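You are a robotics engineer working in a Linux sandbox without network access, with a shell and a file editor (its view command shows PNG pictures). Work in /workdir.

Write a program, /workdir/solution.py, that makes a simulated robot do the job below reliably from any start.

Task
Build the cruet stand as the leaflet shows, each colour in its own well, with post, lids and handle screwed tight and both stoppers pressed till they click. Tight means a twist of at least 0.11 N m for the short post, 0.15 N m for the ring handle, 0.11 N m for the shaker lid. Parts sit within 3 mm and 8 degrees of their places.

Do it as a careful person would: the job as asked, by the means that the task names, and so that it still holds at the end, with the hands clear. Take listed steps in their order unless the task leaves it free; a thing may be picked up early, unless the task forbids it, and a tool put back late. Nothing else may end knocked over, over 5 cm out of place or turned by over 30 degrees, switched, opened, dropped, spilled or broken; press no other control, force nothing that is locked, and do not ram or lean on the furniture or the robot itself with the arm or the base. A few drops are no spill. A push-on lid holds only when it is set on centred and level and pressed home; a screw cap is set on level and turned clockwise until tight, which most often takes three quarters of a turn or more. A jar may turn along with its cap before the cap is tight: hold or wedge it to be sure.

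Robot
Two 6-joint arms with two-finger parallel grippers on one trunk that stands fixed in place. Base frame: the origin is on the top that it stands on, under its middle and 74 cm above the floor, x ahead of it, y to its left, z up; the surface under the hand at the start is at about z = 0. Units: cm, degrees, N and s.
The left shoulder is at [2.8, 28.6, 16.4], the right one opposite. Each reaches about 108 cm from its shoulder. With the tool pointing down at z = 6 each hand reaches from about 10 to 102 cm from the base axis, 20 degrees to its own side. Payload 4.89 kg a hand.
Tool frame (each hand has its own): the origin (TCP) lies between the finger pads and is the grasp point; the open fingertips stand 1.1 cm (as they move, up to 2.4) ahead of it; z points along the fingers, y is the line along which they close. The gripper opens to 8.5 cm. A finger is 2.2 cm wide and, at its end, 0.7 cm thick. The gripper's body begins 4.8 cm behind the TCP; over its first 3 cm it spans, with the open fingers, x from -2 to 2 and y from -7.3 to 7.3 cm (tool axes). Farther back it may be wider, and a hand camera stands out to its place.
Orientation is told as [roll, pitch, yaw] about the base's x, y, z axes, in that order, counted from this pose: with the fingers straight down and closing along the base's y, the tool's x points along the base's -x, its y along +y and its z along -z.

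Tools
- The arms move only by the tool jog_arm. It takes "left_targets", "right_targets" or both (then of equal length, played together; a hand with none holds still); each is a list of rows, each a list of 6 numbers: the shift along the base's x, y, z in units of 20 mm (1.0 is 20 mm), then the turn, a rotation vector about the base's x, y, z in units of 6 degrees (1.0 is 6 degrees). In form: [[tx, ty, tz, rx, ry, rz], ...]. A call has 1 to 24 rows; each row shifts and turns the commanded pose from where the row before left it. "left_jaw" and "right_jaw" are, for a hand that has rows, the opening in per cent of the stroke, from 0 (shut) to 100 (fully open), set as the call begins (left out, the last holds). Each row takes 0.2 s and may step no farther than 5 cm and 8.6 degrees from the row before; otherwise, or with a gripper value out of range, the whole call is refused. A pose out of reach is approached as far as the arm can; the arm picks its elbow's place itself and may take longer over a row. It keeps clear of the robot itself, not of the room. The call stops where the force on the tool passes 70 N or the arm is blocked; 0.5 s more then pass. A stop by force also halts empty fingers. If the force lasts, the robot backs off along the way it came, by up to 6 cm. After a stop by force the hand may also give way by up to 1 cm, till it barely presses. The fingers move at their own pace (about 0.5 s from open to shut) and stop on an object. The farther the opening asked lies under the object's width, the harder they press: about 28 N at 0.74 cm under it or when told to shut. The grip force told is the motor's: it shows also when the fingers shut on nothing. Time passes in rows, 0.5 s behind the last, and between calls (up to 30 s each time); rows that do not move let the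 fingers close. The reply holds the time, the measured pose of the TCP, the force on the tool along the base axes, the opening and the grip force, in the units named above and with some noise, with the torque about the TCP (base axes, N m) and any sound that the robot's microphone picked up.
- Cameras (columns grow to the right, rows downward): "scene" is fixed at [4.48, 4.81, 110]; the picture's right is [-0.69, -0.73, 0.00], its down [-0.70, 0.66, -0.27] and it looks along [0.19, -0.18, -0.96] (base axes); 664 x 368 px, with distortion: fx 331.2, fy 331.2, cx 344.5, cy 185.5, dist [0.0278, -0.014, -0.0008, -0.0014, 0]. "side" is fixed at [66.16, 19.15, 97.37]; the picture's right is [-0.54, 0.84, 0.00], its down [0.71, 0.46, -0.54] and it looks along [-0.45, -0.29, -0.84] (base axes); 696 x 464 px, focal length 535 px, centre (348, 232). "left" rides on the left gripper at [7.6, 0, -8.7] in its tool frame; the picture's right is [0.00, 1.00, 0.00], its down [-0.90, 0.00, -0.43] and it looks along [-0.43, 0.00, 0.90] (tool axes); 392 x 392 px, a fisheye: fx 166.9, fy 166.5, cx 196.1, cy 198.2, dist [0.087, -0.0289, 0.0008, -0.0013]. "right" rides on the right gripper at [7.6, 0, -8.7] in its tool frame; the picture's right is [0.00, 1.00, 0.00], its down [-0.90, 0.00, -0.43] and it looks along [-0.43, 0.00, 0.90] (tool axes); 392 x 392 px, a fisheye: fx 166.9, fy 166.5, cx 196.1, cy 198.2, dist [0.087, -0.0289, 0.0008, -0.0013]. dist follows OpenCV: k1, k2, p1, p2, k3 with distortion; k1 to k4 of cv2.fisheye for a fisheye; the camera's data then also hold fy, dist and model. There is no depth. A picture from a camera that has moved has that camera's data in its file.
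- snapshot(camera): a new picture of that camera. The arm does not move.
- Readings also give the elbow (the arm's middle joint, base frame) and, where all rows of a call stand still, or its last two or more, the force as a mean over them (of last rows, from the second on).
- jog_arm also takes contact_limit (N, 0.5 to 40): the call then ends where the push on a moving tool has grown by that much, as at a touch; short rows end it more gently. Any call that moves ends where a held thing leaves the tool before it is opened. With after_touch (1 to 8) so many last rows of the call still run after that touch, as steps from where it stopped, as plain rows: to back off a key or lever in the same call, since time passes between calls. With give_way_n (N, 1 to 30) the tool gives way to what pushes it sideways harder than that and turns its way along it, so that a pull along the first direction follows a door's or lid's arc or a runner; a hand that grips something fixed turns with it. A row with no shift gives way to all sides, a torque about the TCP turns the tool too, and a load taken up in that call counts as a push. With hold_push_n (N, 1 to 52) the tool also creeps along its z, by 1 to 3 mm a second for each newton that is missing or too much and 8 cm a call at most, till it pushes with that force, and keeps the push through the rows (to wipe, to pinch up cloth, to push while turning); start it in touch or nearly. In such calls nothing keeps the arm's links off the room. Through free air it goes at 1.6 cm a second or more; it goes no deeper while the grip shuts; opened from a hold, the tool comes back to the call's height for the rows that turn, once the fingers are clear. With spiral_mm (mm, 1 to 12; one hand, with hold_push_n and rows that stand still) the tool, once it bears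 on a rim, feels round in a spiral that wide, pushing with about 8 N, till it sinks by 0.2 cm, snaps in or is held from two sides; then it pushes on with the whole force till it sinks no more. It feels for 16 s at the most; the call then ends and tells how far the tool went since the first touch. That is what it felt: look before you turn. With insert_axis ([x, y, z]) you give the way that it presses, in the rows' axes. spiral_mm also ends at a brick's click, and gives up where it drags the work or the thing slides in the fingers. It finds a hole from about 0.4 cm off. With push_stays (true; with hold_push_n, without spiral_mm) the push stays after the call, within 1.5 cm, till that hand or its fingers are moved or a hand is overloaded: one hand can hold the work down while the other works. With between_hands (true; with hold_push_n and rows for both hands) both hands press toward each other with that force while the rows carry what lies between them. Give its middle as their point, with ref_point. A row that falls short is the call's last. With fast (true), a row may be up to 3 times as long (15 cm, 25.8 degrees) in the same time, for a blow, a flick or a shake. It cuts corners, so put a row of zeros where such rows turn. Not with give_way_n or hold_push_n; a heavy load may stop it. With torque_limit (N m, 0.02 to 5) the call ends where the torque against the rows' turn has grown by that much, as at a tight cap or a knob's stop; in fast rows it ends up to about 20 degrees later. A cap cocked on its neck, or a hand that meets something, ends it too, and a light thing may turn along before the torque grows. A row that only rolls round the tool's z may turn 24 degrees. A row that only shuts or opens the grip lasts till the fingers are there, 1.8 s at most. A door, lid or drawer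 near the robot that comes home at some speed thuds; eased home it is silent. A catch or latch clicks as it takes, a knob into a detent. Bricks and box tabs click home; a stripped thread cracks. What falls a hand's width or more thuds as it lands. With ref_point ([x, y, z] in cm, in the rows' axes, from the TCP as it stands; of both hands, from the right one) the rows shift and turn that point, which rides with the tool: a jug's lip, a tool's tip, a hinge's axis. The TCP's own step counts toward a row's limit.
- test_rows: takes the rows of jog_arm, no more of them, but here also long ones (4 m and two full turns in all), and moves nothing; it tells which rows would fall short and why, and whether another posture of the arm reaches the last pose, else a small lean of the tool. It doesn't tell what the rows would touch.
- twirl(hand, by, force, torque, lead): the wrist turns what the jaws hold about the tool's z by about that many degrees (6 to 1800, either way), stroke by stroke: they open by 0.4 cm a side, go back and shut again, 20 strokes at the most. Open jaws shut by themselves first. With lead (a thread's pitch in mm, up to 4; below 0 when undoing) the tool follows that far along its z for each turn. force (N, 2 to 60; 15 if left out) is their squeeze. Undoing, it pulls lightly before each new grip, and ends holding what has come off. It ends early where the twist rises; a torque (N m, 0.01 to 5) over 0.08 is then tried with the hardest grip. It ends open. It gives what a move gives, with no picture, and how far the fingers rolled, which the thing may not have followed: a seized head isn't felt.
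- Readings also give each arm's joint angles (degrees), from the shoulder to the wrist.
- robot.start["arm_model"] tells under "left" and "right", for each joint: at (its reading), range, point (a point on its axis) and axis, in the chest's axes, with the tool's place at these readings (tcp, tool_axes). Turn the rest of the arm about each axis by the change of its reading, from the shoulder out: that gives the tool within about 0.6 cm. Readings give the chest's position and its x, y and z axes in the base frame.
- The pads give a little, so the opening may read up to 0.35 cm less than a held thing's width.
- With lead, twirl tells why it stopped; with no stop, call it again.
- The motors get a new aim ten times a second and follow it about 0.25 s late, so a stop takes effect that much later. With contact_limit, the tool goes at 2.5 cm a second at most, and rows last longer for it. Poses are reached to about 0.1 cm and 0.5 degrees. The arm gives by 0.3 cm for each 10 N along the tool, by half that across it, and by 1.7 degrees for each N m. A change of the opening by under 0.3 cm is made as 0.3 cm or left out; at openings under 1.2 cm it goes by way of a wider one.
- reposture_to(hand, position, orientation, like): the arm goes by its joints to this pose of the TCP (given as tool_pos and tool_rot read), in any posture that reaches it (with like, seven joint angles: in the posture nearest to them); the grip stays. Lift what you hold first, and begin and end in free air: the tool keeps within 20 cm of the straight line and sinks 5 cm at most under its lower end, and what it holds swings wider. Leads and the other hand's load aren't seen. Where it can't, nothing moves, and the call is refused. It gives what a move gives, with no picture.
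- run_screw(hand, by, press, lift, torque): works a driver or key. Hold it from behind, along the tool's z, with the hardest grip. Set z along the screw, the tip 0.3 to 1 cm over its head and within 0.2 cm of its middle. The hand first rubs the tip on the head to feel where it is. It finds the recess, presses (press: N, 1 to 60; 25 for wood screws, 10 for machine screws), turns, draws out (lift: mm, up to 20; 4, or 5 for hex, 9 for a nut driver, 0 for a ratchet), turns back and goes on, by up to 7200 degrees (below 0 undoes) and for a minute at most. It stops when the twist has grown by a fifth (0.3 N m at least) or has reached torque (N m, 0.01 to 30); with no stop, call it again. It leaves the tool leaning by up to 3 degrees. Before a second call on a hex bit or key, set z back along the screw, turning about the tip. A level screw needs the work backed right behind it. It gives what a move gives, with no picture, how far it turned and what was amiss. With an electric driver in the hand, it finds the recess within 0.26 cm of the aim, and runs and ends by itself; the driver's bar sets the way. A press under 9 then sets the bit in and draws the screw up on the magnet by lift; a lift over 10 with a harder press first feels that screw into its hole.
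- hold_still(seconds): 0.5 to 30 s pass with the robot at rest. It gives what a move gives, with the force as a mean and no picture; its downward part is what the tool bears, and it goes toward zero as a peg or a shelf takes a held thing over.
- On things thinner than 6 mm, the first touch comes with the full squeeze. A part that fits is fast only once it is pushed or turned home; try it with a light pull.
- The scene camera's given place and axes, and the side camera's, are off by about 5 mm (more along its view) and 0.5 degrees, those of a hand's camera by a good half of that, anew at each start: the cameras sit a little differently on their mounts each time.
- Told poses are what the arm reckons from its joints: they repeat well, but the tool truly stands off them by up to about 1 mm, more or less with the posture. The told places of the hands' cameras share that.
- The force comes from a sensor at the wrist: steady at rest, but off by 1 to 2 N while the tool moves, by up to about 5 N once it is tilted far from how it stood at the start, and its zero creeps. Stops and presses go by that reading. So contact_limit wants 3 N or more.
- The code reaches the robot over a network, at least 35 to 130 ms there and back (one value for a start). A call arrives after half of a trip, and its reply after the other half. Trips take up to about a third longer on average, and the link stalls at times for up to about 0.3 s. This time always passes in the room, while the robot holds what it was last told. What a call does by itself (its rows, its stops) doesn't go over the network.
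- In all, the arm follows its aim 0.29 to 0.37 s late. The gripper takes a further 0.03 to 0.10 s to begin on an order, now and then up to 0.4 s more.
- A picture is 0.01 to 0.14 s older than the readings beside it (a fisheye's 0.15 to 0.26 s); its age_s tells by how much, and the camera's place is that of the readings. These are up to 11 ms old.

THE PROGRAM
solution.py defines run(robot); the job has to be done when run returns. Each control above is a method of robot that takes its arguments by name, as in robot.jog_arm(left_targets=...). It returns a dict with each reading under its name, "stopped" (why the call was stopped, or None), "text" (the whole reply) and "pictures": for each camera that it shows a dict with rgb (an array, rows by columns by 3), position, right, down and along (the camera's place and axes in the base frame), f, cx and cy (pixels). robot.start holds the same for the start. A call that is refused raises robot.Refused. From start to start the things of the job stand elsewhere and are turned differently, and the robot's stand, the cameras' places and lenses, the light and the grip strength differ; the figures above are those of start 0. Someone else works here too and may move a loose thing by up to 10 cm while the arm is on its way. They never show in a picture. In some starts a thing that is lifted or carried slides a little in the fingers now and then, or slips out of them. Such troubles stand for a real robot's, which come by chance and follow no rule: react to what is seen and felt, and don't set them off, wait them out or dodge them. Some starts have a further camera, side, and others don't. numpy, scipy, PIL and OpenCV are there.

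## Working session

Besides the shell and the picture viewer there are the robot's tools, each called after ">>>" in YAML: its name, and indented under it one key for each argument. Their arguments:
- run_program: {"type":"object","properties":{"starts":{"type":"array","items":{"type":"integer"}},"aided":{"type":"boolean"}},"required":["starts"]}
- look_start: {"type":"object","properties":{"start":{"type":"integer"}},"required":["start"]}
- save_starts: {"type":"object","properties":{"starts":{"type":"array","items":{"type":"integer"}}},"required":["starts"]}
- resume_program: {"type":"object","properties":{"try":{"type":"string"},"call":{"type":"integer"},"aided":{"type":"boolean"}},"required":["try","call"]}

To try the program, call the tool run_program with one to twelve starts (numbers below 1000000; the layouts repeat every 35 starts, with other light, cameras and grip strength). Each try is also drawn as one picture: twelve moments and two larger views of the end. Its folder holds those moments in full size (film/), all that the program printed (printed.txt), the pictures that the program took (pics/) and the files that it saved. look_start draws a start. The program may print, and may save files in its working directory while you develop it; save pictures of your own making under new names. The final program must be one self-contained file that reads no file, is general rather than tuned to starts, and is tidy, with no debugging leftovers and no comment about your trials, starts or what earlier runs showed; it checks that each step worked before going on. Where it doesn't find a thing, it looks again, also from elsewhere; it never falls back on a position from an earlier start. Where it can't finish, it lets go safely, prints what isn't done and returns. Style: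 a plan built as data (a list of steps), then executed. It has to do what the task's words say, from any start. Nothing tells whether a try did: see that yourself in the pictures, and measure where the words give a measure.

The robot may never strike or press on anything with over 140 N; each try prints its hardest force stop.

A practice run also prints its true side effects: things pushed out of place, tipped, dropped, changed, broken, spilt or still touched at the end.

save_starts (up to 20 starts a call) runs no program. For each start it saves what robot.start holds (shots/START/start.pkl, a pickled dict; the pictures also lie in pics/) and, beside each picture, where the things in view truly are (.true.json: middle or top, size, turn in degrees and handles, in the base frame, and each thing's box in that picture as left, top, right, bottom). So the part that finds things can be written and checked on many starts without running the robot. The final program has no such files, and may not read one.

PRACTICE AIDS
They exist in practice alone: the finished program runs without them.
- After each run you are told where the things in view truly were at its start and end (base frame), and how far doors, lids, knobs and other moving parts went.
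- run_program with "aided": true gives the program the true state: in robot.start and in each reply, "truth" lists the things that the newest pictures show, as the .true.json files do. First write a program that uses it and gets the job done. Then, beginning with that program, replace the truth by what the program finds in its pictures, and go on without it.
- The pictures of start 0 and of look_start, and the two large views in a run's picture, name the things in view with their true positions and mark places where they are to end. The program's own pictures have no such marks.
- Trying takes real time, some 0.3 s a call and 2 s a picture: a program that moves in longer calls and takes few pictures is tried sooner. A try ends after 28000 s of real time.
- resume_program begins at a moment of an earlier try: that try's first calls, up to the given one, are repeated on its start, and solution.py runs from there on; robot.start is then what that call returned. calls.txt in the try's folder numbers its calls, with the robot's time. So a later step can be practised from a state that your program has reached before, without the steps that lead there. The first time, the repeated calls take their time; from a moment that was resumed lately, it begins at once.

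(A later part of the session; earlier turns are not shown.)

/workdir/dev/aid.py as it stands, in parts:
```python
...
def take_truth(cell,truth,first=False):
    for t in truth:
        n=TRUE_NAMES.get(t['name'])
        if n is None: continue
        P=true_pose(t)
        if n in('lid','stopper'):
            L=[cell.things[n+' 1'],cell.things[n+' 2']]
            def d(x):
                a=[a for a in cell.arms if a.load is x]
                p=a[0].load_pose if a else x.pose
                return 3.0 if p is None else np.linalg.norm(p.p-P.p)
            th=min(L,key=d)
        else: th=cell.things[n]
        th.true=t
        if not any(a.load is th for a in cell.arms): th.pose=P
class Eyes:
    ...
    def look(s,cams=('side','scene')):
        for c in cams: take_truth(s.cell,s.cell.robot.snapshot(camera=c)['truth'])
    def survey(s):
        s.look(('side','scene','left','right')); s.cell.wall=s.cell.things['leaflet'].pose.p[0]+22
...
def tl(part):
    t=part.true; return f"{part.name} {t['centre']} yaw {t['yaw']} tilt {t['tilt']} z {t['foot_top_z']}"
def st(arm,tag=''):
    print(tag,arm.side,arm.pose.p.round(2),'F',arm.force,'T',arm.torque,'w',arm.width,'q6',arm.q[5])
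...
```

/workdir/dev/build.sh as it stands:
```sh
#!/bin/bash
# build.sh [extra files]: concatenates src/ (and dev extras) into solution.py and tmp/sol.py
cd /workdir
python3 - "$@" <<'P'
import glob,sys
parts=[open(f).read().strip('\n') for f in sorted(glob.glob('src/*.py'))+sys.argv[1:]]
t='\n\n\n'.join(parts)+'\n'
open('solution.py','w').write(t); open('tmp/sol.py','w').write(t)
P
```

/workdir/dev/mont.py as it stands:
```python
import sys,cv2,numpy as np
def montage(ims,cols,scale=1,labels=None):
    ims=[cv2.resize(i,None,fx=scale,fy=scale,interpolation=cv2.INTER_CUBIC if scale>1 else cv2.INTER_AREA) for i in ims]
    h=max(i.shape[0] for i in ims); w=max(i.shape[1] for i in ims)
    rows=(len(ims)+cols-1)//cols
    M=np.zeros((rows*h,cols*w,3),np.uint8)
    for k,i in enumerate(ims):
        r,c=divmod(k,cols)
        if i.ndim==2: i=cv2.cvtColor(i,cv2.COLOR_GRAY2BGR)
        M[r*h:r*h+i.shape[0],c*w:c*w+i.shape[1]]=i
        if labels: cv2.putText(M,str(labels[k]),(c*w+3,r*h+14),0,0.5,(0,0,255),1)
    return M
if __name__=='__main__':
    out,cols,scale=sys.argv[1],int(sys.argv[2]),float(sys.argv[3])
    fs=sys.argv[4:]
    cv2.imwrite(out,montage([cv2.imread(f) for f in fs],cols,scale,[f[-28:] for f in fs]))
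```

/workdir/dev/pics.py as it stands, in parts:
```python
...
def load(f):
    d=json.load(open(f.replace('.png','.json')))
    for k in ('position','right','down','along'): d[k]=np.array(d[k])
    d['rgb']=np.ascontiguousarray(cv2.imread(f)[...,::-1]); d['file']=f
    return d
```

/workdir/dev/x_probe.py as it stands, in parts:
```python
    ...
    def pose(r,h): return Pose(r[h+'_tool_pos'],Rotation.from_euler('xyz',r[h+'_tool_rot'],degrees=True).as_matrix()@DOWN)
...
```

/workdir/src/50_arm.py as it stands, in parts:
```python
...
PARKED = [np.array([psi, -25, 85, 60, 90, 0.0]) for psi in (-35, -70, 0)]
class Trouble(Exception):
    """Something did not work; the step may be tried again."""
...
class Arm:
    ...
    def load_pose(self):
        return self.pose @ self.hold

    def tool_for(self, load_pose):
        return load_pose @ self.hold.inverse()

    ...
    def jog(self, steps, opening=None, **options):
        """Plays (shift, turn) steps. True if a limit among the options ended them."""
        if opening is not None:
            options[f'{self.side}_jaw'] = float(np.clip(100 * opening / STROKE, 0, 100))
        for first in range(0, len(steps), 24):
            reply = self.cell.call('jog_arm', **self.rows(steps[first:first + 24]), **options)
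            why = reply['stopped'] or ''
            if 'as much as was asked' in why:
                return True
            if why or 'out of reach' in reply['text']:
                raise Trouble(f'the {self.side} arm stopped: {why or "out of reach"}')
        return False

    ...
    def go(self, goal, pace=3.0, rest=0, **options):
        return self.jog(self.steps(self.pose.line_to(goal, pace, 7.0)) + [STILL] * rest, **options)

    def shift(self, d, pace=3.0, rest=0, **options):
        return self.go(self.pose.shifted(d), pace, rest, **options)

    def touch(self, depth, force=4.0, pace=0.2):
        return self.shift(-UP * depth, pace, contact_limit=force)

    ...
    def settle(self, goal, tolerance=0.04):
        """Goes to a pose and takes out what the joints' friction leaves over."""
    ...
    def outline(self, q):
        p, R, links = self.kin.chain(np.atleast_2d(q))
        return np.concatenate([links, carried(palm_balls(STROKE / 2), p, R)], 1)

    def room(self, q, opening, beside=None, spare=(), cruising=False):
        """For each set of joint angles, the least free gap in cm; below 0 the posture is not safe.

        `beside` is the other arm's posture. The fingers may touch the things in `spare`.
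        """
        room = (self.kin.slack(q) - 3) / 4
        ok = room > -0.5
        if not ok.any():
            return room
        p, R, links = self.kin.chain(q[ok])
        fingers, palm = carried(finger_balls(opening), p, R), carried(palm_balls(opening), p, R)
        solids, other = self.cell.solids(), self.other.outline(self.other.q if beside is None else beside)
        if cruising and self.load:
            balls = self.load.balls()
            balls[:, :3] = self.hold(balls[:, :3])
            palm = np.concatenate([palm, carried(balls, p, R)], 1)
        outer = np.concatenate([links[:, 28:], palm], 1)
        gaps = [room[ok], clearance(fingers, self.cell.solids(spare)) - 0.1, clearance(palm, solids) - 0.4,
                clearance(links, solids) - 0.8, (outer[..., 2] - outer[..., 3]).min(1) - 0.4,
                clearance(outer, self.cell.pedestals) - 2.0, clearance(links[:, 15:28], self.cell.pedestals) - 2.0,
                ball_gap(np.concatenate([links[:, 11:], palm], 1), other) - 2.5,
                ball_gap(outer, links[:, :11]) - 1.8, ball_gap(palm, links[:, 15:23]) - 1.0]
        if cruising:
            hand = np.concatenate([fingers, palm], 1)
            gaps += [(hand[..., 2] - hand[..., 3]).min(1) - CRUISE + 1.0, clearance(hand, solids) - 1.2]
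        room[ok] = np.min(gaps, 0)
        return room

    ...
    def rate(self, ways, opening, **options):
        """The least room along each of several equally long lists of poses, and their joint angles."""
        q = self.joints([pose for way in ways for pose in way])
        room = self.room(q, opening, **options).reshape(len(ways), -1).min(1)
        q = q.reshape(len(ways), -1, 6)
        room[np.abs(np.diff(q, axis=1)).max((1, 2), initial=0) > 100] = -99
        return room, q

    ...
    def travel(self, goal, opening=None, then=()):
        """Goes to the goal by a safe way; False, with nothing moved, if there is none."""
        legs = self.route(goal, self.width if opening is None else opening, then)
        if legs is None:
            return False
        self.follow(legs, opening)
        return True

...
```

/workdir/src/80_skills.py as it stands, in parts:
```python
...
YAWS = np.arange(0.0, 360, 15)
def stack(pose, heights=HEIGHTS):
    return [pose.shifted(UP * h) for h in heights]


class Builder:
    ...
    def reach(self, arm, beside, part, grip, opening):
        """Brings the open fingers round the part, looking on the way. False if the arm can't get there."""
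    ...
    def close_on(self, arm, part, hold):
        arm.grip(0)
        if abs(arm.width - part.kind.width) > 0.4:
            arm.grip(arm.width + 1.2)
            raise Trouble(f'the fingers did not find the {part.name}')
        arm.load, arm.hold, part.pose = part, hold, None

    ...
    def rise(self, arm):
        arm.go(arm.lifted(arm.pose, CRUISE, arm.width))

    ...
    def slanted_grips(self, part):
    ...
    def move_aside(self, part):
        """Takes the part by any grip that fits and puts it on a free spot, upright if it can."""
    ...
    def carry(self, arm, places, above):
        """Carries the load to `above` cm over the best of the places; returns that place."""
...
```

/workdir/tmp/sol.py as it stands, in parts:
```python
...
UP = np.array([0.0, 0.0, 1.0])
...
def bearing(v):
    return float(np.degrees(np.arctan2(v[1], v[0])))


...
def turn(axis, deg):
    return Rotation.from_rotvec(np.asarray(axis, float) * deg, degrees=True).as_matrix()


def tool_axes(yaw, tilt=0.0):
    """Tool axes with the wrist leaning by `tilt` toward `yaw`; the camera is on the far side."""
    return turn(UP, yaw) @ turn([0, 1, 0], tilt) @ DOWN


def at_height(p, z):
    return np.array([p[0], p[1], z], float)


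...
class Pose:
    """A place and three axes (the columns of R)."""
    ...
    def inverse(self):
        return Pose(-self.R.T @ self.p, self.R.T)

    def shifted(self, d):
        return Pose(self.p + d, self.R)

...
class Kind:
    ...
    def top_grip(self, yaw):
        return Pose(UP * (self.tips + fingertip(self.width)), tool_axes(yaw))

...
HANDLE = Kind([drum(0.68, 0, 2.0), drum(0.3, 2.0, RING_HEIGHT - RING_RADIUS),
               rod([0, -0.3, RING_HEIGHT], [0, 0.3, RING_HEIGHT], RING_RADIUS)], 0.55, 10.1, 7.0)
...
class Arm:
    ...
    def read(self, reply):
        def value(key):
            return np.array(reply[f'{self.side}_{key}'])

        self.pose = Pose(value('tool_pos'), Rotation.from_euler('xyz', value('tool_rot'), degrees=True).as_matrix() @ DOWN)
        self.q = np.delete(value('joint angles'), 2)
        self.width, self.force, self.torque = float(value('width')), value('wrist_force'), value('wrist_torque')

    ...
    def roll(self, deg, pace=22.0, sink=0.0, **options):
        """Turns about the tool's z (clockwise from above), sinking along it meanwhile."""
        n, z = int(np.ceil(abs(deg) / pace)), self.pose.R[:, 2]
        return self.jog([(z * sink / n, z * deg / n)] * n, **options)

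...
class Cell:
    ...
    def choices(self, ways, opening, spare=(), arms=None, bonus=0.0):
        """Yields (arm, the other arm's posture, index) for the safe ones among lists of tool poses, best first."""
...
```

View /workdir/tmp/m.png

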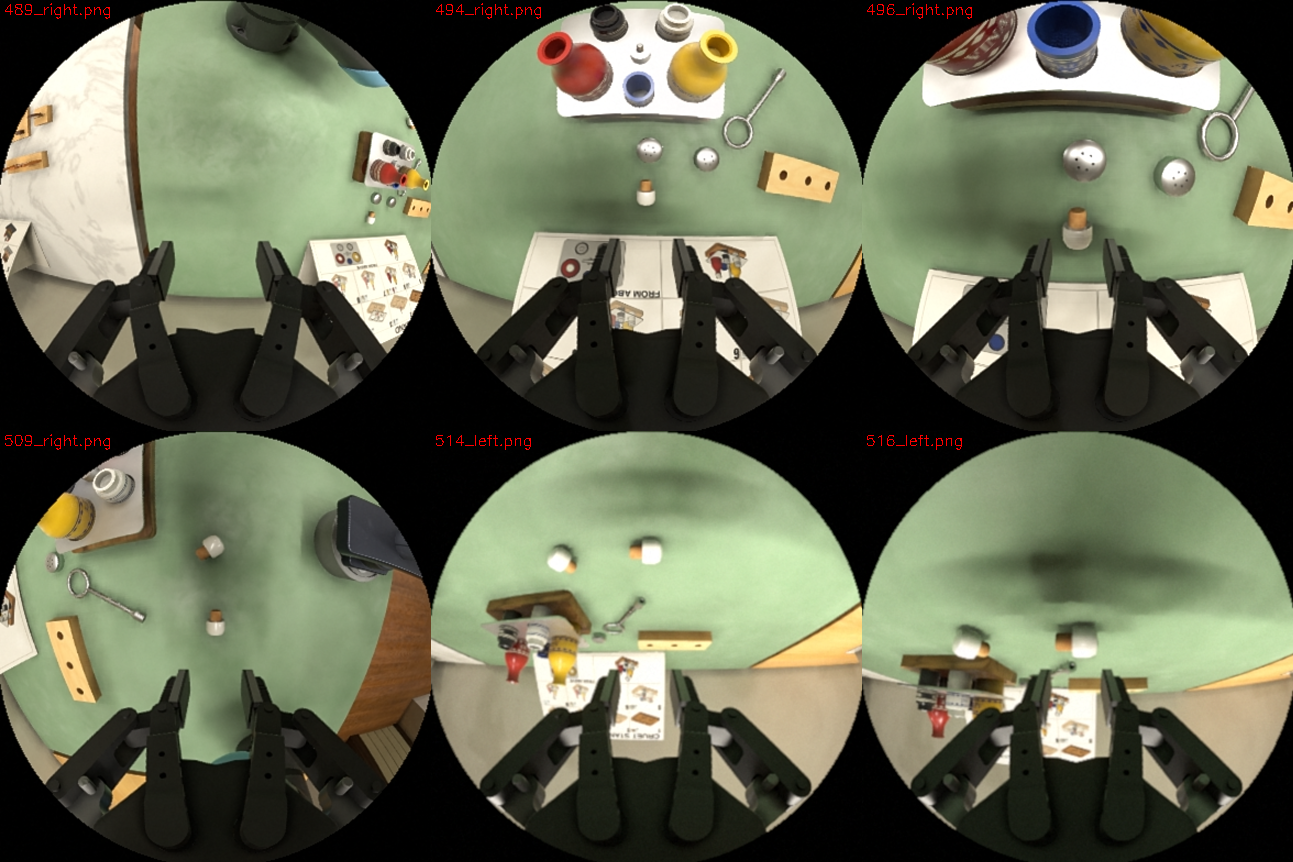

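```bash
cd /workdir; python3 - <<'E'
t=open('/workdir/dev/aid.py').read()
t=t.replace("        if not any(a.load is th for a in cell.arms): th.pose=P","""        if any(a.load is th for a in cell.arms): continue
        if t['tilt']>45 and th.pose is not None and not th.upright:
            h=t['size'][2]/2; P=Pose(at_height(np.array(t['centre'])-th.pose.R[:,2]*h,th.pose.p[2]),th.pose.R)
        th.pose=P""").replace("return 3.0 if p is None else np.linalg.norm(p.p-P.p)","return 3.0 if p is None else np.linalg.norm(p(UP*t['size'][2]/2)-t['centre'])")
open('/workdir/dev/aid.py','w').write(t)
E
dev/build.sh dev/aid.py dev/x1.py
```

```text
(no output)
```

>>> resume_program:
  try: "018_start0"
  call: 429
  aided: true

```text
start 0: the program crashed; ended at 658 s after 190 calls; force stops 0; side effects: none; picture: runs/024_start0/film.png
truly, at the start (base frame, cm): cruet stand foot middle [32.1, -7.8, 1.6], turned -88.0 degrees; guard plate middle [33.3, -38.1, 0.9], turned 91.0 degrees; oil cruet middle [26.3, -52.3, 5.9], turned -41.0 degrees; vinegar cruet middle [18.0, 11.3, 5.9], turned -11.0 degrees; salt shaker middle [43.6, -21.8, 3.5], turned 21.0 degrees; pepper shaker middle [49.0, 5.9, 3.5], turned -46.0 degrees; toothpick cup middle [11.5, -24.4, 3.1], turned -57.0 degrees; short post middle [19.1, -9.9, 0.9], turned -156.0 degrees; ring handle middle [34.3, 7.9, 0.6], turned 60.0 degrees; shaker lid middle [42.2, -6.1, 0.9], turned 79.0 degrees; shaker lid middle [42.7, 1.4, 0.9], turned -152.0 degrees; cruet stopper middle [47.8, -6.2, 1.3], turned -176.0 degrees; cruet stopper middle [18.7, 2.6, 1.3], turned 33.0 degrees; leaflet middle [64.4, -3.1, 13.3], turned -87.0 degrees; parts block middle [43.0, 18.5, 1.2], turned -90.0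 degrees
truly, at the end (base frame, cm): cruet stand foot middle [32.0, -7.8, 1.6], turned -88.0 degrees; guard plate middle [32.0, -7.8, 5.5], turned -87.0 degrees; oil cruet middle [34.0, -2.5, 7.1], turned -41.0 degrees; vinegar cruet middle [34.5, -13.0, 7.1], turned -11.0 degrees; salt shaker middle [28.4, -4.7, 4.7], turned 23.0 degrees; pepper shaker middle [28.7, -11.2, 4.7], turned -44.0 degrees; toothpick cup middle [36.0, -7.6, 4.3], turned -55.0 degrees; short post middle [32.0, -7.8, 4.7], turned -37.0 degrees; ring handle middle [34.3, 7.9, 0.6], turned 60.0 degrees; shaker lid middle [42.2, -6.1, 0.9], turned 79.0 degrees; shaker lid middle [42.7, 1.4, 0.9], turned -152.0 degrees; cruet stopper middle [34.5, -13.0, 13.4], turned -14.0 degrees; cruet stopper middle [17.9, 12.1, 1.2], turned 135.0 degrees; parts block middle [43.0, 18.5, 1.2], turned -90.0 degrees
stopper 1 [47.8, -6.2, 1.3] yaw -176.0 tilt 90 z [0.0, 2.5]
aside stopper 1 [18.8, 12.1, 1.2] yaw 0.0 tilt 90 z [-0.5, 3.0] 12.57179045677185
held right [ 32.04 -26.07   3.98] F [ 0.   0.4 -0.2] T [-0.06 -0.06  0.03] w 2.48 q6 -42.2
[0.   0.   3.96]
stopper 1 [34.5, -13.0, 16.7] yaw -14.0 tilt 0 z [15.0, 18.3] vinegar [34.4, -13.0, 7.1] yaw -11.0 tilt 0 z [1.2, 13.0]
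0.35 True [ 34.77 -12.91  13.03] [-0.1  0.4 -0.3]
   stopper 1 [34.8, -12.9, 14.7] yaw -15.0 tilt 0 z [13.0, 16.3] vinegar [34.4, -13.0, 7.1] yaw -11.0 tilt 0 z [1.2, 13.0]
0.25 True [ 34.61 -12.96  11.86] [-1.1  0.6  0.7]
   stopper 1 [34.6, -12.9, 13.5] yaw -14.0 tilt 0 z [11.9, 15.2] vinegar [34.5, -13.0, 7.1] yaw -11.0 tilt 1 z [1.2, 13.1]
0.15 True [ 34.63 -12.95  11.87] [-1.3  0.2  0.4]
   stopper 1 [34.6, -12.9, 13.5] yaw -14.0 tilt 0 z [11.8, 15.2] vinegar [34.5, -13.0, 7.1] yaw -11.0 tilt 1 z [1.2, 13.1]
0.0 True [ 34.53 -12.97  11.84] [-0.8  0.   0.1]
   stopper 1 [34.5, -12.9, 13.5] yaw -14.0 tilt 0 z [11.8, 15.2] vinegar [34.5, -13.0, 7.1] yaw -11.0 tilt 0 z [1.2, 13.0]
15.78 4.3 []
15.77 9.9 []
15.76 15.0 []
15.75 20.3 []
15.68 21.2 ['heard: snap']
15.66 25.6 []
15.42 23.1 []
15.29 27.7 []
15.26 32.4 []
15.25 35.5 []
   stopper 1 [34.5, -13.0, 13.4] yaw -14.0 tilt 0 z [11.7, 15.0]
stopper 2 [18.7, 2.6, 1.3] yaw 33.0 tilt 90 z [0.0, 2.5]
aside stopper 2 [17.5, 12.6, 1.2] yaw 136.0 tilt 90 z [-0.5, 3.0] 9.034117460250854
Traceback (most recent call last):
  File "solution.py", line 805, in run
    arm=B.fetch(s,places); st(arm,'held'); print(arm.hold.p)
  File "solution.py", line 752, in fetch
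    raise Trouble(f'could not get hold of the {part.name}')
<run_path>.Trouble: could not get hold of the stopper 2
```

```bash
cd /workdir; head -32 $(ls -d runs/* | tail -1)/printed.txt | cut -c1-200
```

```text
stopper 1 [47.8, -6.2, 1.3] yaw -176.0 tilt 90 z [0.0, 2.5]
aside stopper 1 [18.8, 12.1, 1.2] yaw 0.0 tilt 90 z [-0.5, 3.0] 12.57179045677185
held right [ 32.04 -26.07   3.98] F [ 0.   0.4 -0.2] T [-0.06 -0.06  0.03] w 2.48 q6 -42.2
[0.   0.   3.96]
stopper 1 [34.5, -13.0, 16.7] yaw -14.0 tilt 0 z [15.0, 18.3] vinegar [34.4, -13.0, 7.1] yaw -11.0 tilt 0 z [1.2, 13.0]
0.35 True [ 34.77 -12.91  13.03] [-0.1  0.4 -0.3]
   stopper 1 [34.8, -12.9, 14.7] yaw -15.0 tilt 0 z [13.0, 16.3] vinegar [34.4, -13.0, 7.1] yaw -11.0 tilt 0 z [1.2, 13.0]
0.25 True [ 34.61 -12.96  11.86] [-1.1  0.6  0.7]
   stopper 1 [34.6, -12.9, 13.5] yaw -14.0 tilt 0 z [11.9, 15.2] vinegar [34.5, -13.0, 7.1] yaw -11.0 tilt 1 z [1.2, 13.1]
0.15 True [ 34.63 -12.95  11.87] [-1.3  0.2  0.4]
   stopper 1 [34.6, -12.9, 13.5] yaw -14.0 tilt 0 z [11.8, 15.2] vinegar [34.5, -13.0, 7.1] yaw -11.0 tilt 1 z [1.2, 13.1]
0.0 True [ 34.53 -12.97  11.84] [-0.8  0.   0.1]
   stopper 1 [34.5, -12.9, 13.5] yaw -14.0 tilt 0 z [11.8, 15.2] vinegar [34.5, -13.0, 7.1] yaw -11.0 tilt 0 z [1.2, 13.0]
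15.78 4.3 []
15.77 9.9 []
15.76 15.0 []
15.75 20.3 []
15.68 21.2 ['heard: snap']
15.66 25.6 []
15.42 23.1 []
15.29 27.7 []
15.26 32.4 []
15.25 35.5 []
   stopper 1 [34.5, -13.0, 13.4] yaw -14.0 tilt 0 z [11.7, 15.0]
stopper 2 [18.7, 2.6, 1.3] yaw 33.0 tilt 90 z [0.0, 2.5]
aside stopper 2 [17.5, 12.6, 1.2] yaw 136.0 tilt 90 z [-0.5, 3.0] 9.034117460250854
Traceback (most recent call last):
  File "solution.py", line 805, in run
```

```bash
cd /workdir
python3 - <<'E'
t=open('/workdir/src/50_arm.py').read()
t=t.replace("""        solids, other = self.cell.solids(), self.other.outline(self.other.q if beside is None else beside)
""","""        beside = self.other.q if beside is None else beside
        solids, other = self.cell.solids(), self.other.outline(beside if beside.ndim == 1 else beside[ok])
""")
open('/workdir/src/50_arm.py','w').write(t)
t=open('/workdir/src/80_skills.py').read()
t+='''
    def meetings(self, giver, grip):
        """Places in the air where the other hand can take the upright handle by its ring, best first."""
        taker = giver.other
        held = [Pose([x, y, 17.0], turn(UP, yaw)) for x in (28, 34, 40) for y in (-14, 0, 14) for yaw in YAWS]
        back = Pose([0, 0, -6])
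        room, q = giver.rate([[h @ grip, h @ grip @ back] for h in held], 2.5, beside=PARKED[0], cruising=True)
        options = [(i, held[i] @ HANDLE.top_grip(yaw)) for i in np.nonzero(room > 0.3)[0] for yaw in (0, 180)]
        if not options:
            return []
        beside = np.repeat([q[i, 0] for i, _ in options], 2, axis=0)
        other, _ = taker.rate([stack(pose, (0, 7)) for _, pose in options], 2.5, beside=beside)
        score = [min(room[i], r, 3.0) - 0.01 * np.linalg.norm(held[i].p[:2] - [34, 0]) for (i, _), r in zip(options, other)]
        return [(held[options[k][0]], options[k][1]) for k in np.argsort(score)[::-1][:6] if other[k] > 0]

    def hand_over(self, giver):
        """The other hand takes the handle from above by its ring."""
        part, taker = giver.load, giver.other
        self.rise(giver)
        for held, ring in self.meetings(giver, giver.hold.inverse()):
            if not giver.travel(giver.tool_for(held)):
                continue
            giver.settle(giver.tool_for(held))
            part.pose = giver.load_pose
            arrived = taker.travel(ring.shifted(UP * 7), 2.6, then=[ring])
            part.pose = None
            if arrived:
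                taker.go(ring.shifted(UP * 5), rest=1)
                if taker.go(ring, 0.5, contact_limit=5):
                    raise Trouble('the fingers met the ring from above')
                taker.settle(ring)
                self.close_on(taker, part, taker.pose.inverse() @ giver.load_pose)
                giver.load = giver.hold = None
                giver.grip(2.6)
                giver.shift(-giver.pose.R[:, 2] * 6)
                return taker
        raise Trouble('the hands find no place to meet')

    def fetch_handle(self, part):
        for _ in range(3):
            grips = self.slanted_grips(part)
            bonus = np.array([-0.01 * abs(slant - 90) for slant, _ in grips])
            ways = [stack(part.pose @ grip) for _, grip in grips]
            for arm, beside, i in itertools.islice(self.cell.choices(ways, 2.2, [part], bonus=bonus), 12):
                grip = grips[i][1]
                if self.meetings(arm, grip) and self.reach(arm, beside, part, grip, 2.2):
                    self.close_on(arm, part, grip.inverse())
                    return self.hand_over(arm)
            self.move_aside(part)
        raise Trouble('could not get hold of the handle')
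'''
open('/workdir/src/80_skills.py','w').write(t)
E
cat > dev/x2.py <<'E'
def run(robot):
    import time,pickle
    robot.start['arm_model']=pickle.load(open('/workdir/shots/0/start.pkl','rb'))['arm_model'] if 'arm_model' not in robot.start else robot.start['arm_model']
    B=Builder(robot); c=B.cell; B.eyes.survey(); T=c.things; h=T['handle']
    arm=B.fetch_handle(h); st(arm,'held'); st(arm.other); print(arm.hold.p,arm.hold.R.round(3))
    B.eyes.look(['left','right','side']); print(tl(h),arm.load_pose.p)
    places=[Pose(at_height(T['foot'].pose.p,6.5),turn(UP,y)) for y in YAWS]
    place=B.carry(arm,places,3); B.eyes.look([arm.side]); print(tl(h),arm.load_pose.p)
    for o in ([.4,0],[.3,0],[.2,0],[0,.3],[0,.2],[-.3,0],[-.2,0],[0,-.3],[0,-.2],[0,0]):
        g=arm.tool_for(Pose(at_height(T['foot'].pose.p,7.9)+[*o,0],place.R)); arm.go(g.shifted(UP*.5),1.5); arm.settle(g)
        r=arm.touch(2.0,pace=.15); B.eyes.look([arm.side]); print(o,r,arm.load_pose.p.round(2),arm.force,tl(h))
        if any(o): arm.shift(UP*1.5)
E
dev/build.sh dev/aid.py dev/x2.py
```

```text
(no output)
```

>>> resume_program:
  try: "018_start0"
  call: 429
  aided: true

```text
start 0: the program ran to its end; ended at 571 s after 116 calls; force stops 0; side effects: cruet handle is still touched; picture: runs/025_start0/film.png
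truly, at the start (base frame, cm): cruet stand foot middle [32.1, -7.8, 1.6], turned -88.0 degrees; guard plate middle [33.3, -38.1, 0.9], turned 91.0 degrees; oil cruet middle [26.3, -52.3, 5.9], turned -41.0 degrees; vinegar cruet middle [18.0, 11.3, 5.9], turned -11.0 degrees; salt shaker middle [43.6, -21.8, 3.5], turned 21.0 degrees; pepper shaker middle [49.0, 5.9, 3.5], turned -46.0 degrees; toothpick cup middle [11.5, -24.4, 3.1], turned -57.0 degrees; short post middle [19.1, -9.9, 0.9], turned -156.0 degrees; ring handle middle [34.3, 7.9, 0.6], turned 60.0 degrees; shaker lid middle [42.2, -6.1, 0.9], turned 79.0 degrees; shaker lid middle [42.7, 1.4, 0.9], turned -152.0 degrees; cruet stopper middle [47.8, -6.2, 1.3], turned -176.0 degrees; cruet stopper middle [18.7, 2.6, 1.3], turned 33.0 degrees; leaflet middle [64.4, -3.1, 13.3], turned -87.0 degrees; parts block middle [43.0, 18.5, 1.2], turned -90.0 degrees
truly, at the end (base frame, cm): cruet stand foot middle [31.7, -7.8, 1.6], turned -88.0 degrees; guard plate middle [31.8, -7.7, 5.5], turned -88.0 degrees; oil cruet middle [33.8, -2.4, 7.1], turned -41.0 degrees; vinegar cruet middle [34.2, -13.0, 7.1], turned -11.0 degrees; salt shaker middle [28.1, -4.7, 4.7], turned 23.0 degrees; pepper shaker middle [28.4, -11.1, 4.7], turned -44.0 degrees; toothpick cup middle [35.8, -7.6, 4.3], turned -55.0 degrees; ring handle middle [31.8, -7.7, 14.0], turned -44.0 degrees; shaker lid middle [42.2, -6.1, 0.9], turned 79.0 degrees; shaker lid middle [42.7, 1.4, 0.9], turned -152.0 degrees; cruet stopper middle [47.8, -6.2, 1.3], turned -176.0 degrees; cruet stopper middle [18.7, 2.6, 1.3], turned 33.0 degrees; parts block middle [43.0, 18.5, 1.2], turned -90.0 degrees; leaflet middle [64.4, -3.1, 13.3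], turned -87.0 degrees
held left [ 3.403e+01 -2.000e-02  2.943e+01] F [0.1 0.  0.2] T [-0.01  0.03  0.01] w 0.68 q6 -93.9
 right [39.64 -5.82 22.88] F [-2.6  5.8 -0.9] T [0.12 0.   0.35] w 2.56 q6 0.3
[-0.06438074 -0.04331971 12.49250969] [[-1.    -0.009  0.   ]
 [-0.009  1.    -0.005]
 [-0.    -0.005 -1.   ]]
handle [34.0, -0.1, 24.2] yaw -135.0 tilt 0 z [16.9, 31.5] [ 3.40000970e+01 -1.94746495e-02  1.69372851e+01]
handle [32.1, -7.8, 21.2] yaw -44.0 tilt 0 z [13.9, 28.4] [31.97517904 -7.81715141 13.89771763]
[0.4, 0] True [32.49 -7.81  7.4 ] [0.3 0.3 0.8] handle [32.6, -7.8, 14.7] yaw -44.0 tilt 0 z [7.4, 21.9]
[0.3, 0] True [32.31 -7.82  7.4 ] [0.3 0.  1.1] handle [32.4, -7.8, 14.7] yaw -44.0 tilt 0 z [7.4, 21.9]
[0.2, 0] True [32.21 -7.76  7.42] [-0.1  0.2  0.6] handle [32.4, -7.7, 14.7] yaw -44.0 tilt 0 z [7.4, 21.9]
[0, 0.3] True [32.01 -7.51  7.39] [0.1 0.2 0.6] handle [32.1, -7.5, 14.7] yaw -44.0 tilt 0 z [7.4, 21.9]
[0, 0.2] True [32.05 -7.58  7.39] [0.3 0.8 0.5] handle [32.2, -7.6, 14.7] yaw -45.0 tilt 0 z [7.4, 21.9]
[-0.3, 0] True [31.83 -7.85  6.71] [ 0.6 -0.1  1. ] handle [32.0, -7.8, 14.0] yaw -44.0 tilt 0 z [6.7, 21.2]
[-0.2, 0] True [31.73 -7.78  7.23] [0.3 0.4 0. ] handle [31.9, -7.8, 14.5] yaw -45.0 tilt 0 z [7.2, 21.8]
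[0, -0.3] True [31.72 -7.86  7.24] [0.  0.8 0.4] handle [31.9, -7.9, 14.5] yaw -44.0 tilt 1 z [7.2, 21.8]
[0, -0.2] True [31.68 -7.75  6.71] [-1.4  3.8  0.4] handle [31.8, -7.7, 14.0] yaw -44.0 tilt 0 z [6.7, 21.2]
[0, 0] True [31.63 -7.78  6.73] [-2.6 -2.   0.4] handle [31.8, -7.7, 14.0] yaw -44.0 tilt 0 z [6.7, 21.2]
```

```bash
cd /workdir; d=$(ls -d runs/* | tail -1); python3 dev/mont.py tmp/m.png 3 1 $(ls $d/pics/*.png | sed -n '6,11p')
```

```text
(no output)
```

View /workdir/tmp/m.png

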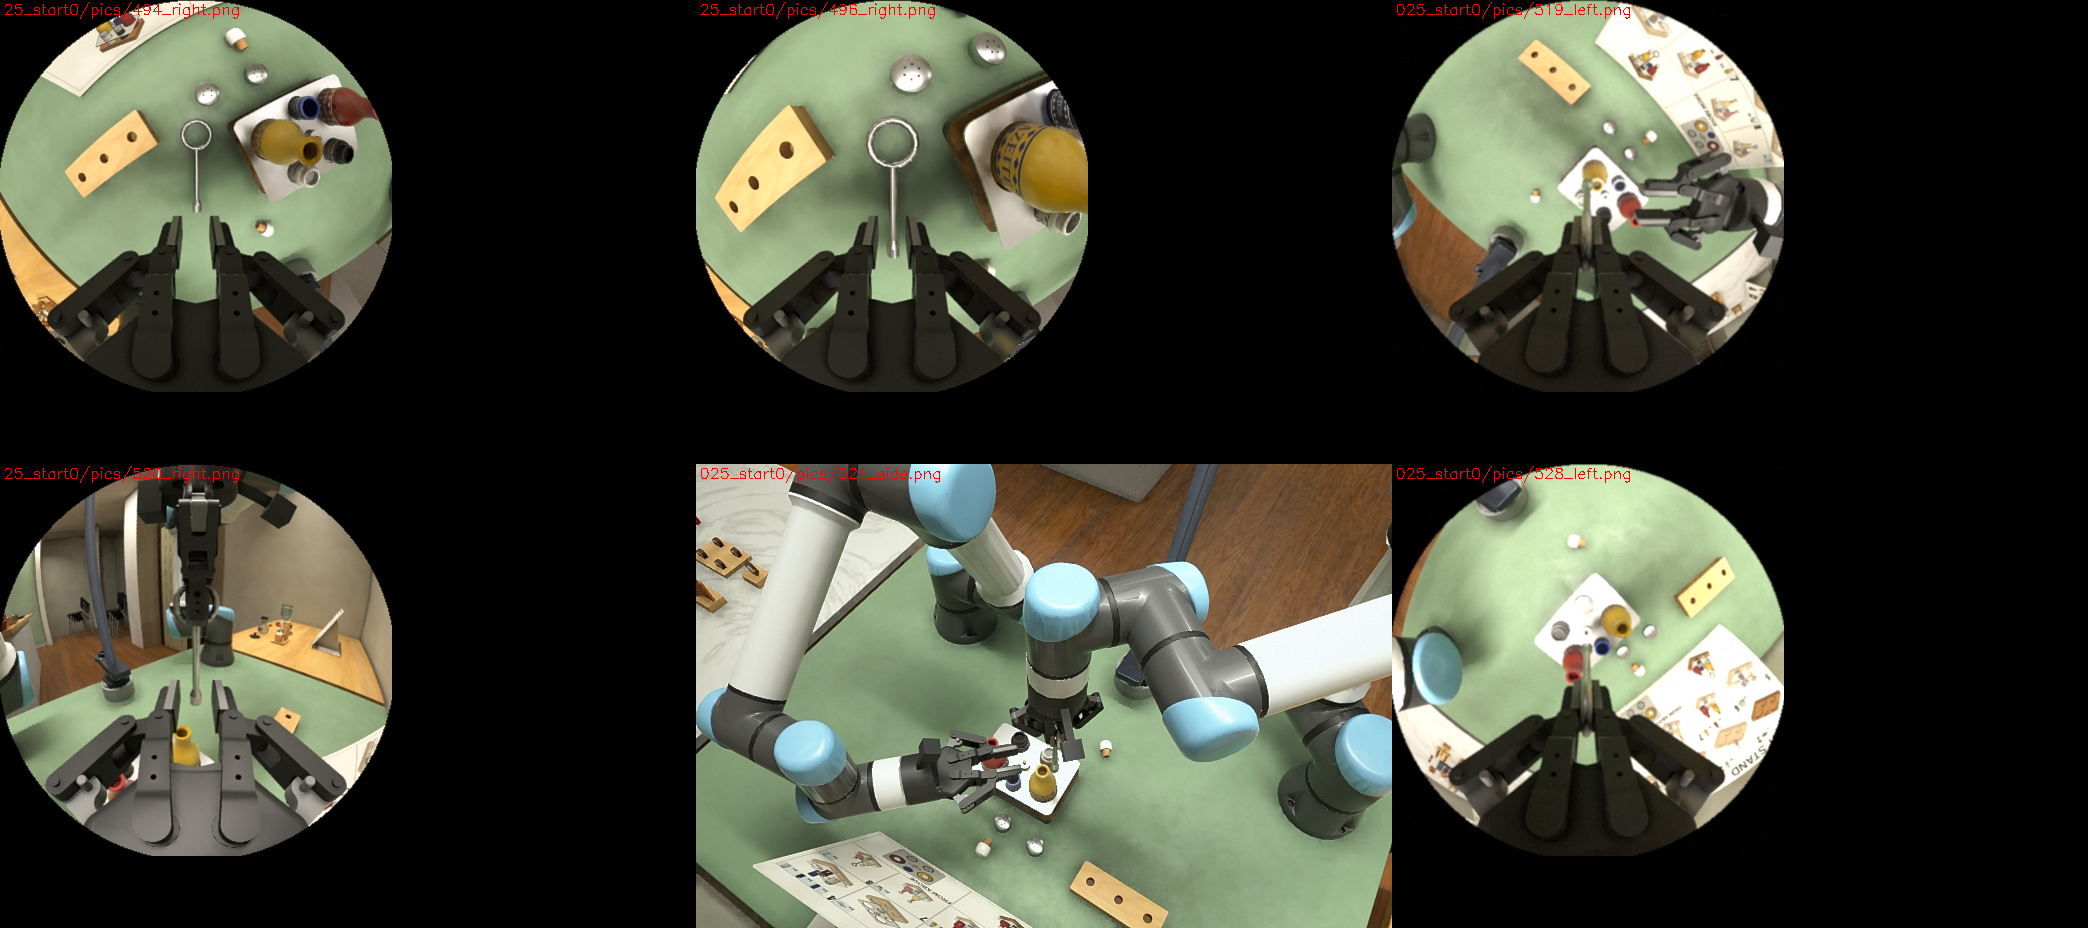

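```bash
cd /workdir; tail -1 runs/025_start0/calls.txt; cat > dev/x3.py <<'E'
def run(robot):
    import time,pickle
    robot.start['arm_model']=pickle.load(open('/workdir/shots/0/start.pkl','rb'))['arm_model'] if 'arm_model' not in robot.start else robot.start['arm_model']
    B=Builder(robot); c=B.cell; B.eyes.survey(); T=c.things; h=T['handle']; arm=c.arms[0]; st(arm)
    def rd(tag,r=None):
        B.eyes.look([arm.side]); print(tag,round(arm.pose.p[2],2),'Fz',arm.force[2],'Tz',arm.torque[2],'w',arm.width,'q6',arm.q[5],h.true['centre'][2],h.true['yaw'],h.true['tilt'],'ft',T['foot'].true['yaw'],T['plate'].true['yaw'],[l for l in c.heard.split('\n') if 'heard' in l or 'stopped' in l]); c.heard=''
    z0=arm.pose.p[2]; xy=at_height(T['foot'].pose.p,0)
    for k in range(8):
        arm.grip(5.8); print('open',end=' '); rd('')
        back=-180
        s=1 if arm.side=='right' else -1
        if abs(arm.q[5]+s*back)<172: arm.roll(back)
        else: print('noback')
        arm.go(Pose(at_height(xy,z0-k*0.06),tool_axes(bearing(-arm.pose.R[:,0]))),rest=1); arm.grip(0); arm.shift(-UP*.15,rest=1); rd('press')
        for j in range(2 if k<4 else 6):
            r=arm.roll(90 if k<4 else 30,pace=10 if k<4 else 5,sink=.03 if k<4 else .01,torque_limit=.2); rd(f' {r}')
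            if r: 
                for i in range(4): arm.roll(4,pace=2); rd('  more')
                arm.grip(5.8); rd('end'); return
        arm.shift(UP*.1)
E
dev/build.sh dev/aid.py dev/x3.py
```

```text
545 571.1 s snapshot
```

>>> resume_program:
  try: "025_start0"
  call: 545
  aided: true

```text
start 0: the program crashed; ended at 675 s after 99 calls; force stops 0; side effects: cruet handle is still touched; picture: runs/026_start0/film.png
truly, at the start (base frame, cm): cruet stand foot middle [32.1, -7.8, 1.6], turned -88.0 degrees; guard plate middle [33.3, -38.1, 0.9], turned 91.0 degrees; oil cruet middle [26.3, -52.3, 5.9], turned -41.0 degrees; vinegar cruet middle [18.0, 11.3, 5.9], turned -11.0 degrees; salt shaker middle [43.6, -21.8, 3.5], turned 21.0 degrees; pepper shaker middle [49.0, 5.9, 3.5], turned -46.0 degrees; toothpick cup middle [11.5, -24.4, 3.1], turned -57.0 degrees; short post middle [19.1, -9.9, 0.9], turned -156.0 degrees; ring handle middle [34.3, 7.9, 0.6], turned 60.0 degrees; shaker lid middle [42.2, -6.1, 0.9], turned 79.0 degrees; shaker lid middle [42.7, 1.4, 0.9], turned -152.0 degrees; cruet stopper middle [47.8, -6.2, 1.3], turned -176.0 degrees; cruet stopper middle [18.7, 2.6, 1.3], turned 33.0 degrees; leaflet middle [64.4, -3.1, 13.3], turned -87.0 degrees; parts block middle [43.0, 18.5, 1.2], turned -90.0 degrees
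truly, at the end (base frame, cm): cruet stand foot middle [31.8, -7.8, 1.6], turned -88.0 degrees; guard plate middle [31.8, -7.8, 5.5], turned -88.0 degrees; oil cruet middle [33.9, -2.5, 7.1], turned -42.0 degrees; vinegar cruet middle [34.3, -13.0, 7.1], turned -11.0 degrees; salt shaker middle [28.2, -4.7, 4.7], turned 23.0 degrees; pepper shaker middle [28.5, -11.1, 4.7], turned -44.0 degrees; toothpick cup middle [35.9, -7.7, 4.3], turned -55.0 degrees; ring handle middle [31.8, -7.8, 13.7], turned -73.0 degrees; shaker lid middle [42.2, -6.1, 0.9], turned 79.0 degrees; shaker lid middle [42.7, 1.4, 0.9], turned -152.0 degrees; cruet stopper middle [47.8, -6.2, 1.3], turned -176.0 degrees; cruet stopper middle [18.7, 2.6, 1.3], turned 33.0 degrees; parts block middle [43.0, 18.5, 1.2], turned -90.0 degrees; leaflet middle [64.4, -3.1, 13.3], turned -87.0 degrees
 0 ft -88.0 -88.0 []
open  19.07 Fz 0.3 Tz -0.01 w 5.8 q6 -175.3 13.8 136.0 0 ft -88.0 -88.0 []
press 19.05 Fz 5.6 Tz 0.01 w 0.72 q6 4.3 13.8 136.0 0 ft -88.0 -88.0 []
 False 19.03 Fz 5.4 Tz 0.0 w 0.72 q6 -85.6 13.8 46.0 0 ft -88.0 -88.0 []
 False 19.01 Fz 3.3 Tz 0.01 w 0.72 q6 -175.2 13.8 -44.0 0 ft -88.0 -88.0 []
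open  19.0 Fz 0.6 Tz 0.0 w 5.8 q6 -175.3 13.8 -44.0 0 ft -88.0 -88.0 []
press 18.95 Fz 4.9 Tz 0.01 w 0.68 q6 4.6 13.8 -44.0 0 ft -88.0 -88.0 []
 False 18.94 Fz 4.7 Tz 0.01 w 0.68 q6 -25.3 13.7 -74.0 0 ft -88.0 -88.0 []
 False 18.93 Fz 2.8 Tz 0.01 w 0.68 q6 -55.3 13.7 -104.0 0 ft -88.0 -88.0 []
 False 18.93 Fz 2.9 Tz 0.02 w 0.68 q6 -85.4 13.7 -134.0 0 ft -88.0 -88.0 []
 False 18.92 Fz 3.7 Tz 0.01 w 0.68 q6 -115.3 13.7 -164.0 0 ft -88.0 -88.0 []
 False 18.91 Fz 3.4 Tz 0.01 w 0.68 q6 -145.5 13.7 166.0 0 ft -88.0 -88.0 []
 False 18.89 Fz 3.7 Tz 0.02 w 0.68 q6 -175.1 13.7 136.0 0 ft -88.0 -88.0 []
open  18.87 Fz 0.4 Tz -0.01 w 5.8 q6 -175.1 13.7 136.0 0 ft -88.0 -88.0 []
press 18.96 Fz 5.1 Tz 0.02 w 0.72 q6 4.5 13.7 136.0 0 ft -88.0 -88.0 []
 False 18.95 Fz 4.9 Tz 0.01 w 0.72 q6 -25.7 13.7 106.0 0 ft -88.0 -88.0 []
 False 18.94 Fz 4.9 Tz 0.01 w 0.72 q6 -55.6 13.7 76.0 0 ft -88.0 -88.0 []
 False 18.93 Fz 5.0 Tz 0.01 w 0.68 q6 -85.6 13.7 46.0 0 ft -88.0 -88.0 []
 False 18.93 Fz 3.0 Tz 0.01 w 0.68 q6 -115.7 13.7 16.0 0 ft -88.0 -88.0 []
 False 18.92 Fz 3.1 Tz 0.01 w 0.68 q6 -145.8 13.7 -14.0 0 ft -88.0 -88.0 []
 False 18.91 Fz 2.9 Tz 0.03 w 0.68 q6 -175.2 13.7 -44.0 0 ft -88.0 -88.0 []
open  18.92 Fz 0.3 Tz -0.01 w 5.8 q6 -175.2 13.7 -44.0 0 ft -88.0 -88.0 []
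press 18.87 Fz 4.9 Tz 0.03 w 0.72 q6 4.4 13.7 -44.0 0 ft -88.0 -88.0 []
Traceback (most recent call last):
  File "solution.py", line 863, in run
    r=arm.roll(90 if k<4 else 30,pace=10 if k<4 else 5,sink=.03 if k<4 else .01,torque_limit=.2); rd(f' {r}')
  File "solution.py", line 414, in roll
    return self.jog([(z * sink / n, z * deg / n)] * n, **options)
           ~~~~~~~~^^^^^^^^^^^^^^^^^^^^^^^^^^^^^^^^^^^^^^^^^^^^^^
  File "solution.py", line 396, in jog
    raise Trouble(f'the {self.side} arm stopped: {why or "out of reach"}')
<run_path>.Trouble: the left arm stopped: stopped in row 6 (left hand): the torque grew by the amount asked; the commanded pose is now the measured one
```

```bash
cd /workdir; head -20 $(ls -d runs/* | tail -1)/printed.txt | cut -c1-200
```

```text
 left [31.71 -7.67 19.21] F [-2.8 -2.1  0.5] T [-0.1   0.08  0.01] w 0.68 q6 4.1
open  19.19 Fz 0.3 Tz 0.01 w 5.84 q6 4.1 14.0 -44.0 0 ft -88.0 -88.0 []
noback
press 19.2 Fz 3.2 Tz -0.01 w 0.68 q6 4.4 14.0 -44.0 0 ft -88.0 -88.0 []
 False 19.18 Fz 3.6 Tz 0.02 w 0.68 q6 -85.6 13.9 -134.0 0 ft -88.0 -88.0 []
 False 19.18 Fz 4.6 Tz 0.02 w 0.68 q6 -175.3 13.9 136.0 0 ft -88.0 -88.0 []
open  19.17 Fz 0.2 Tz -0.01 w 5.8 q6 -175.4 13.9 136.0 0 ft -88.0 -88.0 []
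press 19.15 Fz 2.8 Tz 0.0 w 0.68 q6 4.4 13.9 136.0 0 ft -88.0 -88.0 []
 False 19.12 Fz 3.5 Tz 0.02 w 0.68 q6 -85.7 13.9 46.0 0 ft -88.0 -88.0 []
 False 19.1 Fz 3.2 Tz 0.01 w 0.68 q6 -175.4 13.9 -44.0 0 ft -88.0 -88.0 []
open  19.16 Fz 0.7 Tz -0.01 w 5.8 q6 -175.5 13.9 -44.0 0 ft -88.0 -88.0 []
press 19.13 Fz 5.2 Tz 0.02 w 0.72 q6 4.3 13.9 -44.0 0 ft -88.0 -88.0 []
 False 19.12 Fz 5.3 Tz 0.02 w 0.68 q6 -85.5 13.8 -134.0 0 ft -88.0 -88.0 []
 False 19.09 Fz 3.1 Tz -0.02 w 0.68 q6 -175.3 13.8 136.0 0 ft -88.0 -88.0 []
open  19.07 Fz 0.3 Tz -0.01 w 5.8 q6 -175.3 13.8 136.0 0 ft -88.0 -88.0 []
press 19.05 Fz 5.6 Tz 0.01 w 0.72 q6 4.3 13.8 136.0 0 ft -88.0 -88.0 []
 False 19.03 Fz 5.4 Tz 0.0 w 0.72 q6 -85.6 13.8 46.0 0 ft -88.0 -88.0 []
 False 19.01 Fz 3.3 Tz 0.01 w 0.72 q6 -175.2 13.8 -44.0 0 ft -88.0 -88.0 []
open  19.0 Fz 0.6 Tz 0.0 w 5.8 q6 -175.3 13.8 -44.0 0 ft -88.0 -88.0 []
press 18.95 Fz 4.9 Tz 0.01 w 0.68 q6 4.6 13.8 -44.0 0 ft -88.0 -88.0 []
```

```bash
cd /workdir; tail -1 runs/026_start0/calls.txt; sed -i "s/if 'as much as was asked' in why:/if 'asked' in why:/" src/50_arm.py; cat > dev/x4.py <<'E'
def run(robot):
    import time,pickle
    robot.start['arm_model']=pickle.load(open('/workdir/shots/0/start.pkl','rb'))['arm_model'] if 'arm_model' not in robot.start else robot.start['arm_model']
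    B=Builder(robot); c=B.cell; B.eyes.survey(); T=c.things; h=T['handle']; arm=c.arms[0]; st(arm)
    def rd(tag,r=None):
        B.eyes.look([arm.side]); print(tag,round(arm.pose.p[2],2),'Fz',arm.force[2],'Tz',arm.torque[2],'w',arm.width,'q6',arm.q[5],h.true['centre'][2],h.true['yaw'],h.true['tilt'],'ft',T['foot'].true['yaw'],T['plate'].true['yaw'],[l for l in c.heard.split('\n') if 'heard' in l or 'stopped' in l]); c.heard=''
    rd('')
    for i in range(8): arm.roll(2,pace=2); rd('  more')
    arm.shift(-UP*.3); rd('press')
    for i in range(6): arm.roll(2,pace=2); rd('  more')
    arm.grip(5.8); rd('end'); arm.grip(0)
    for i in range(10): arm.roll(-3,pace=2); rd('  back')
E
dev/build.sh dev/aid.py dev/x4.py
```

```text
644 674.9 s jog_arm
```

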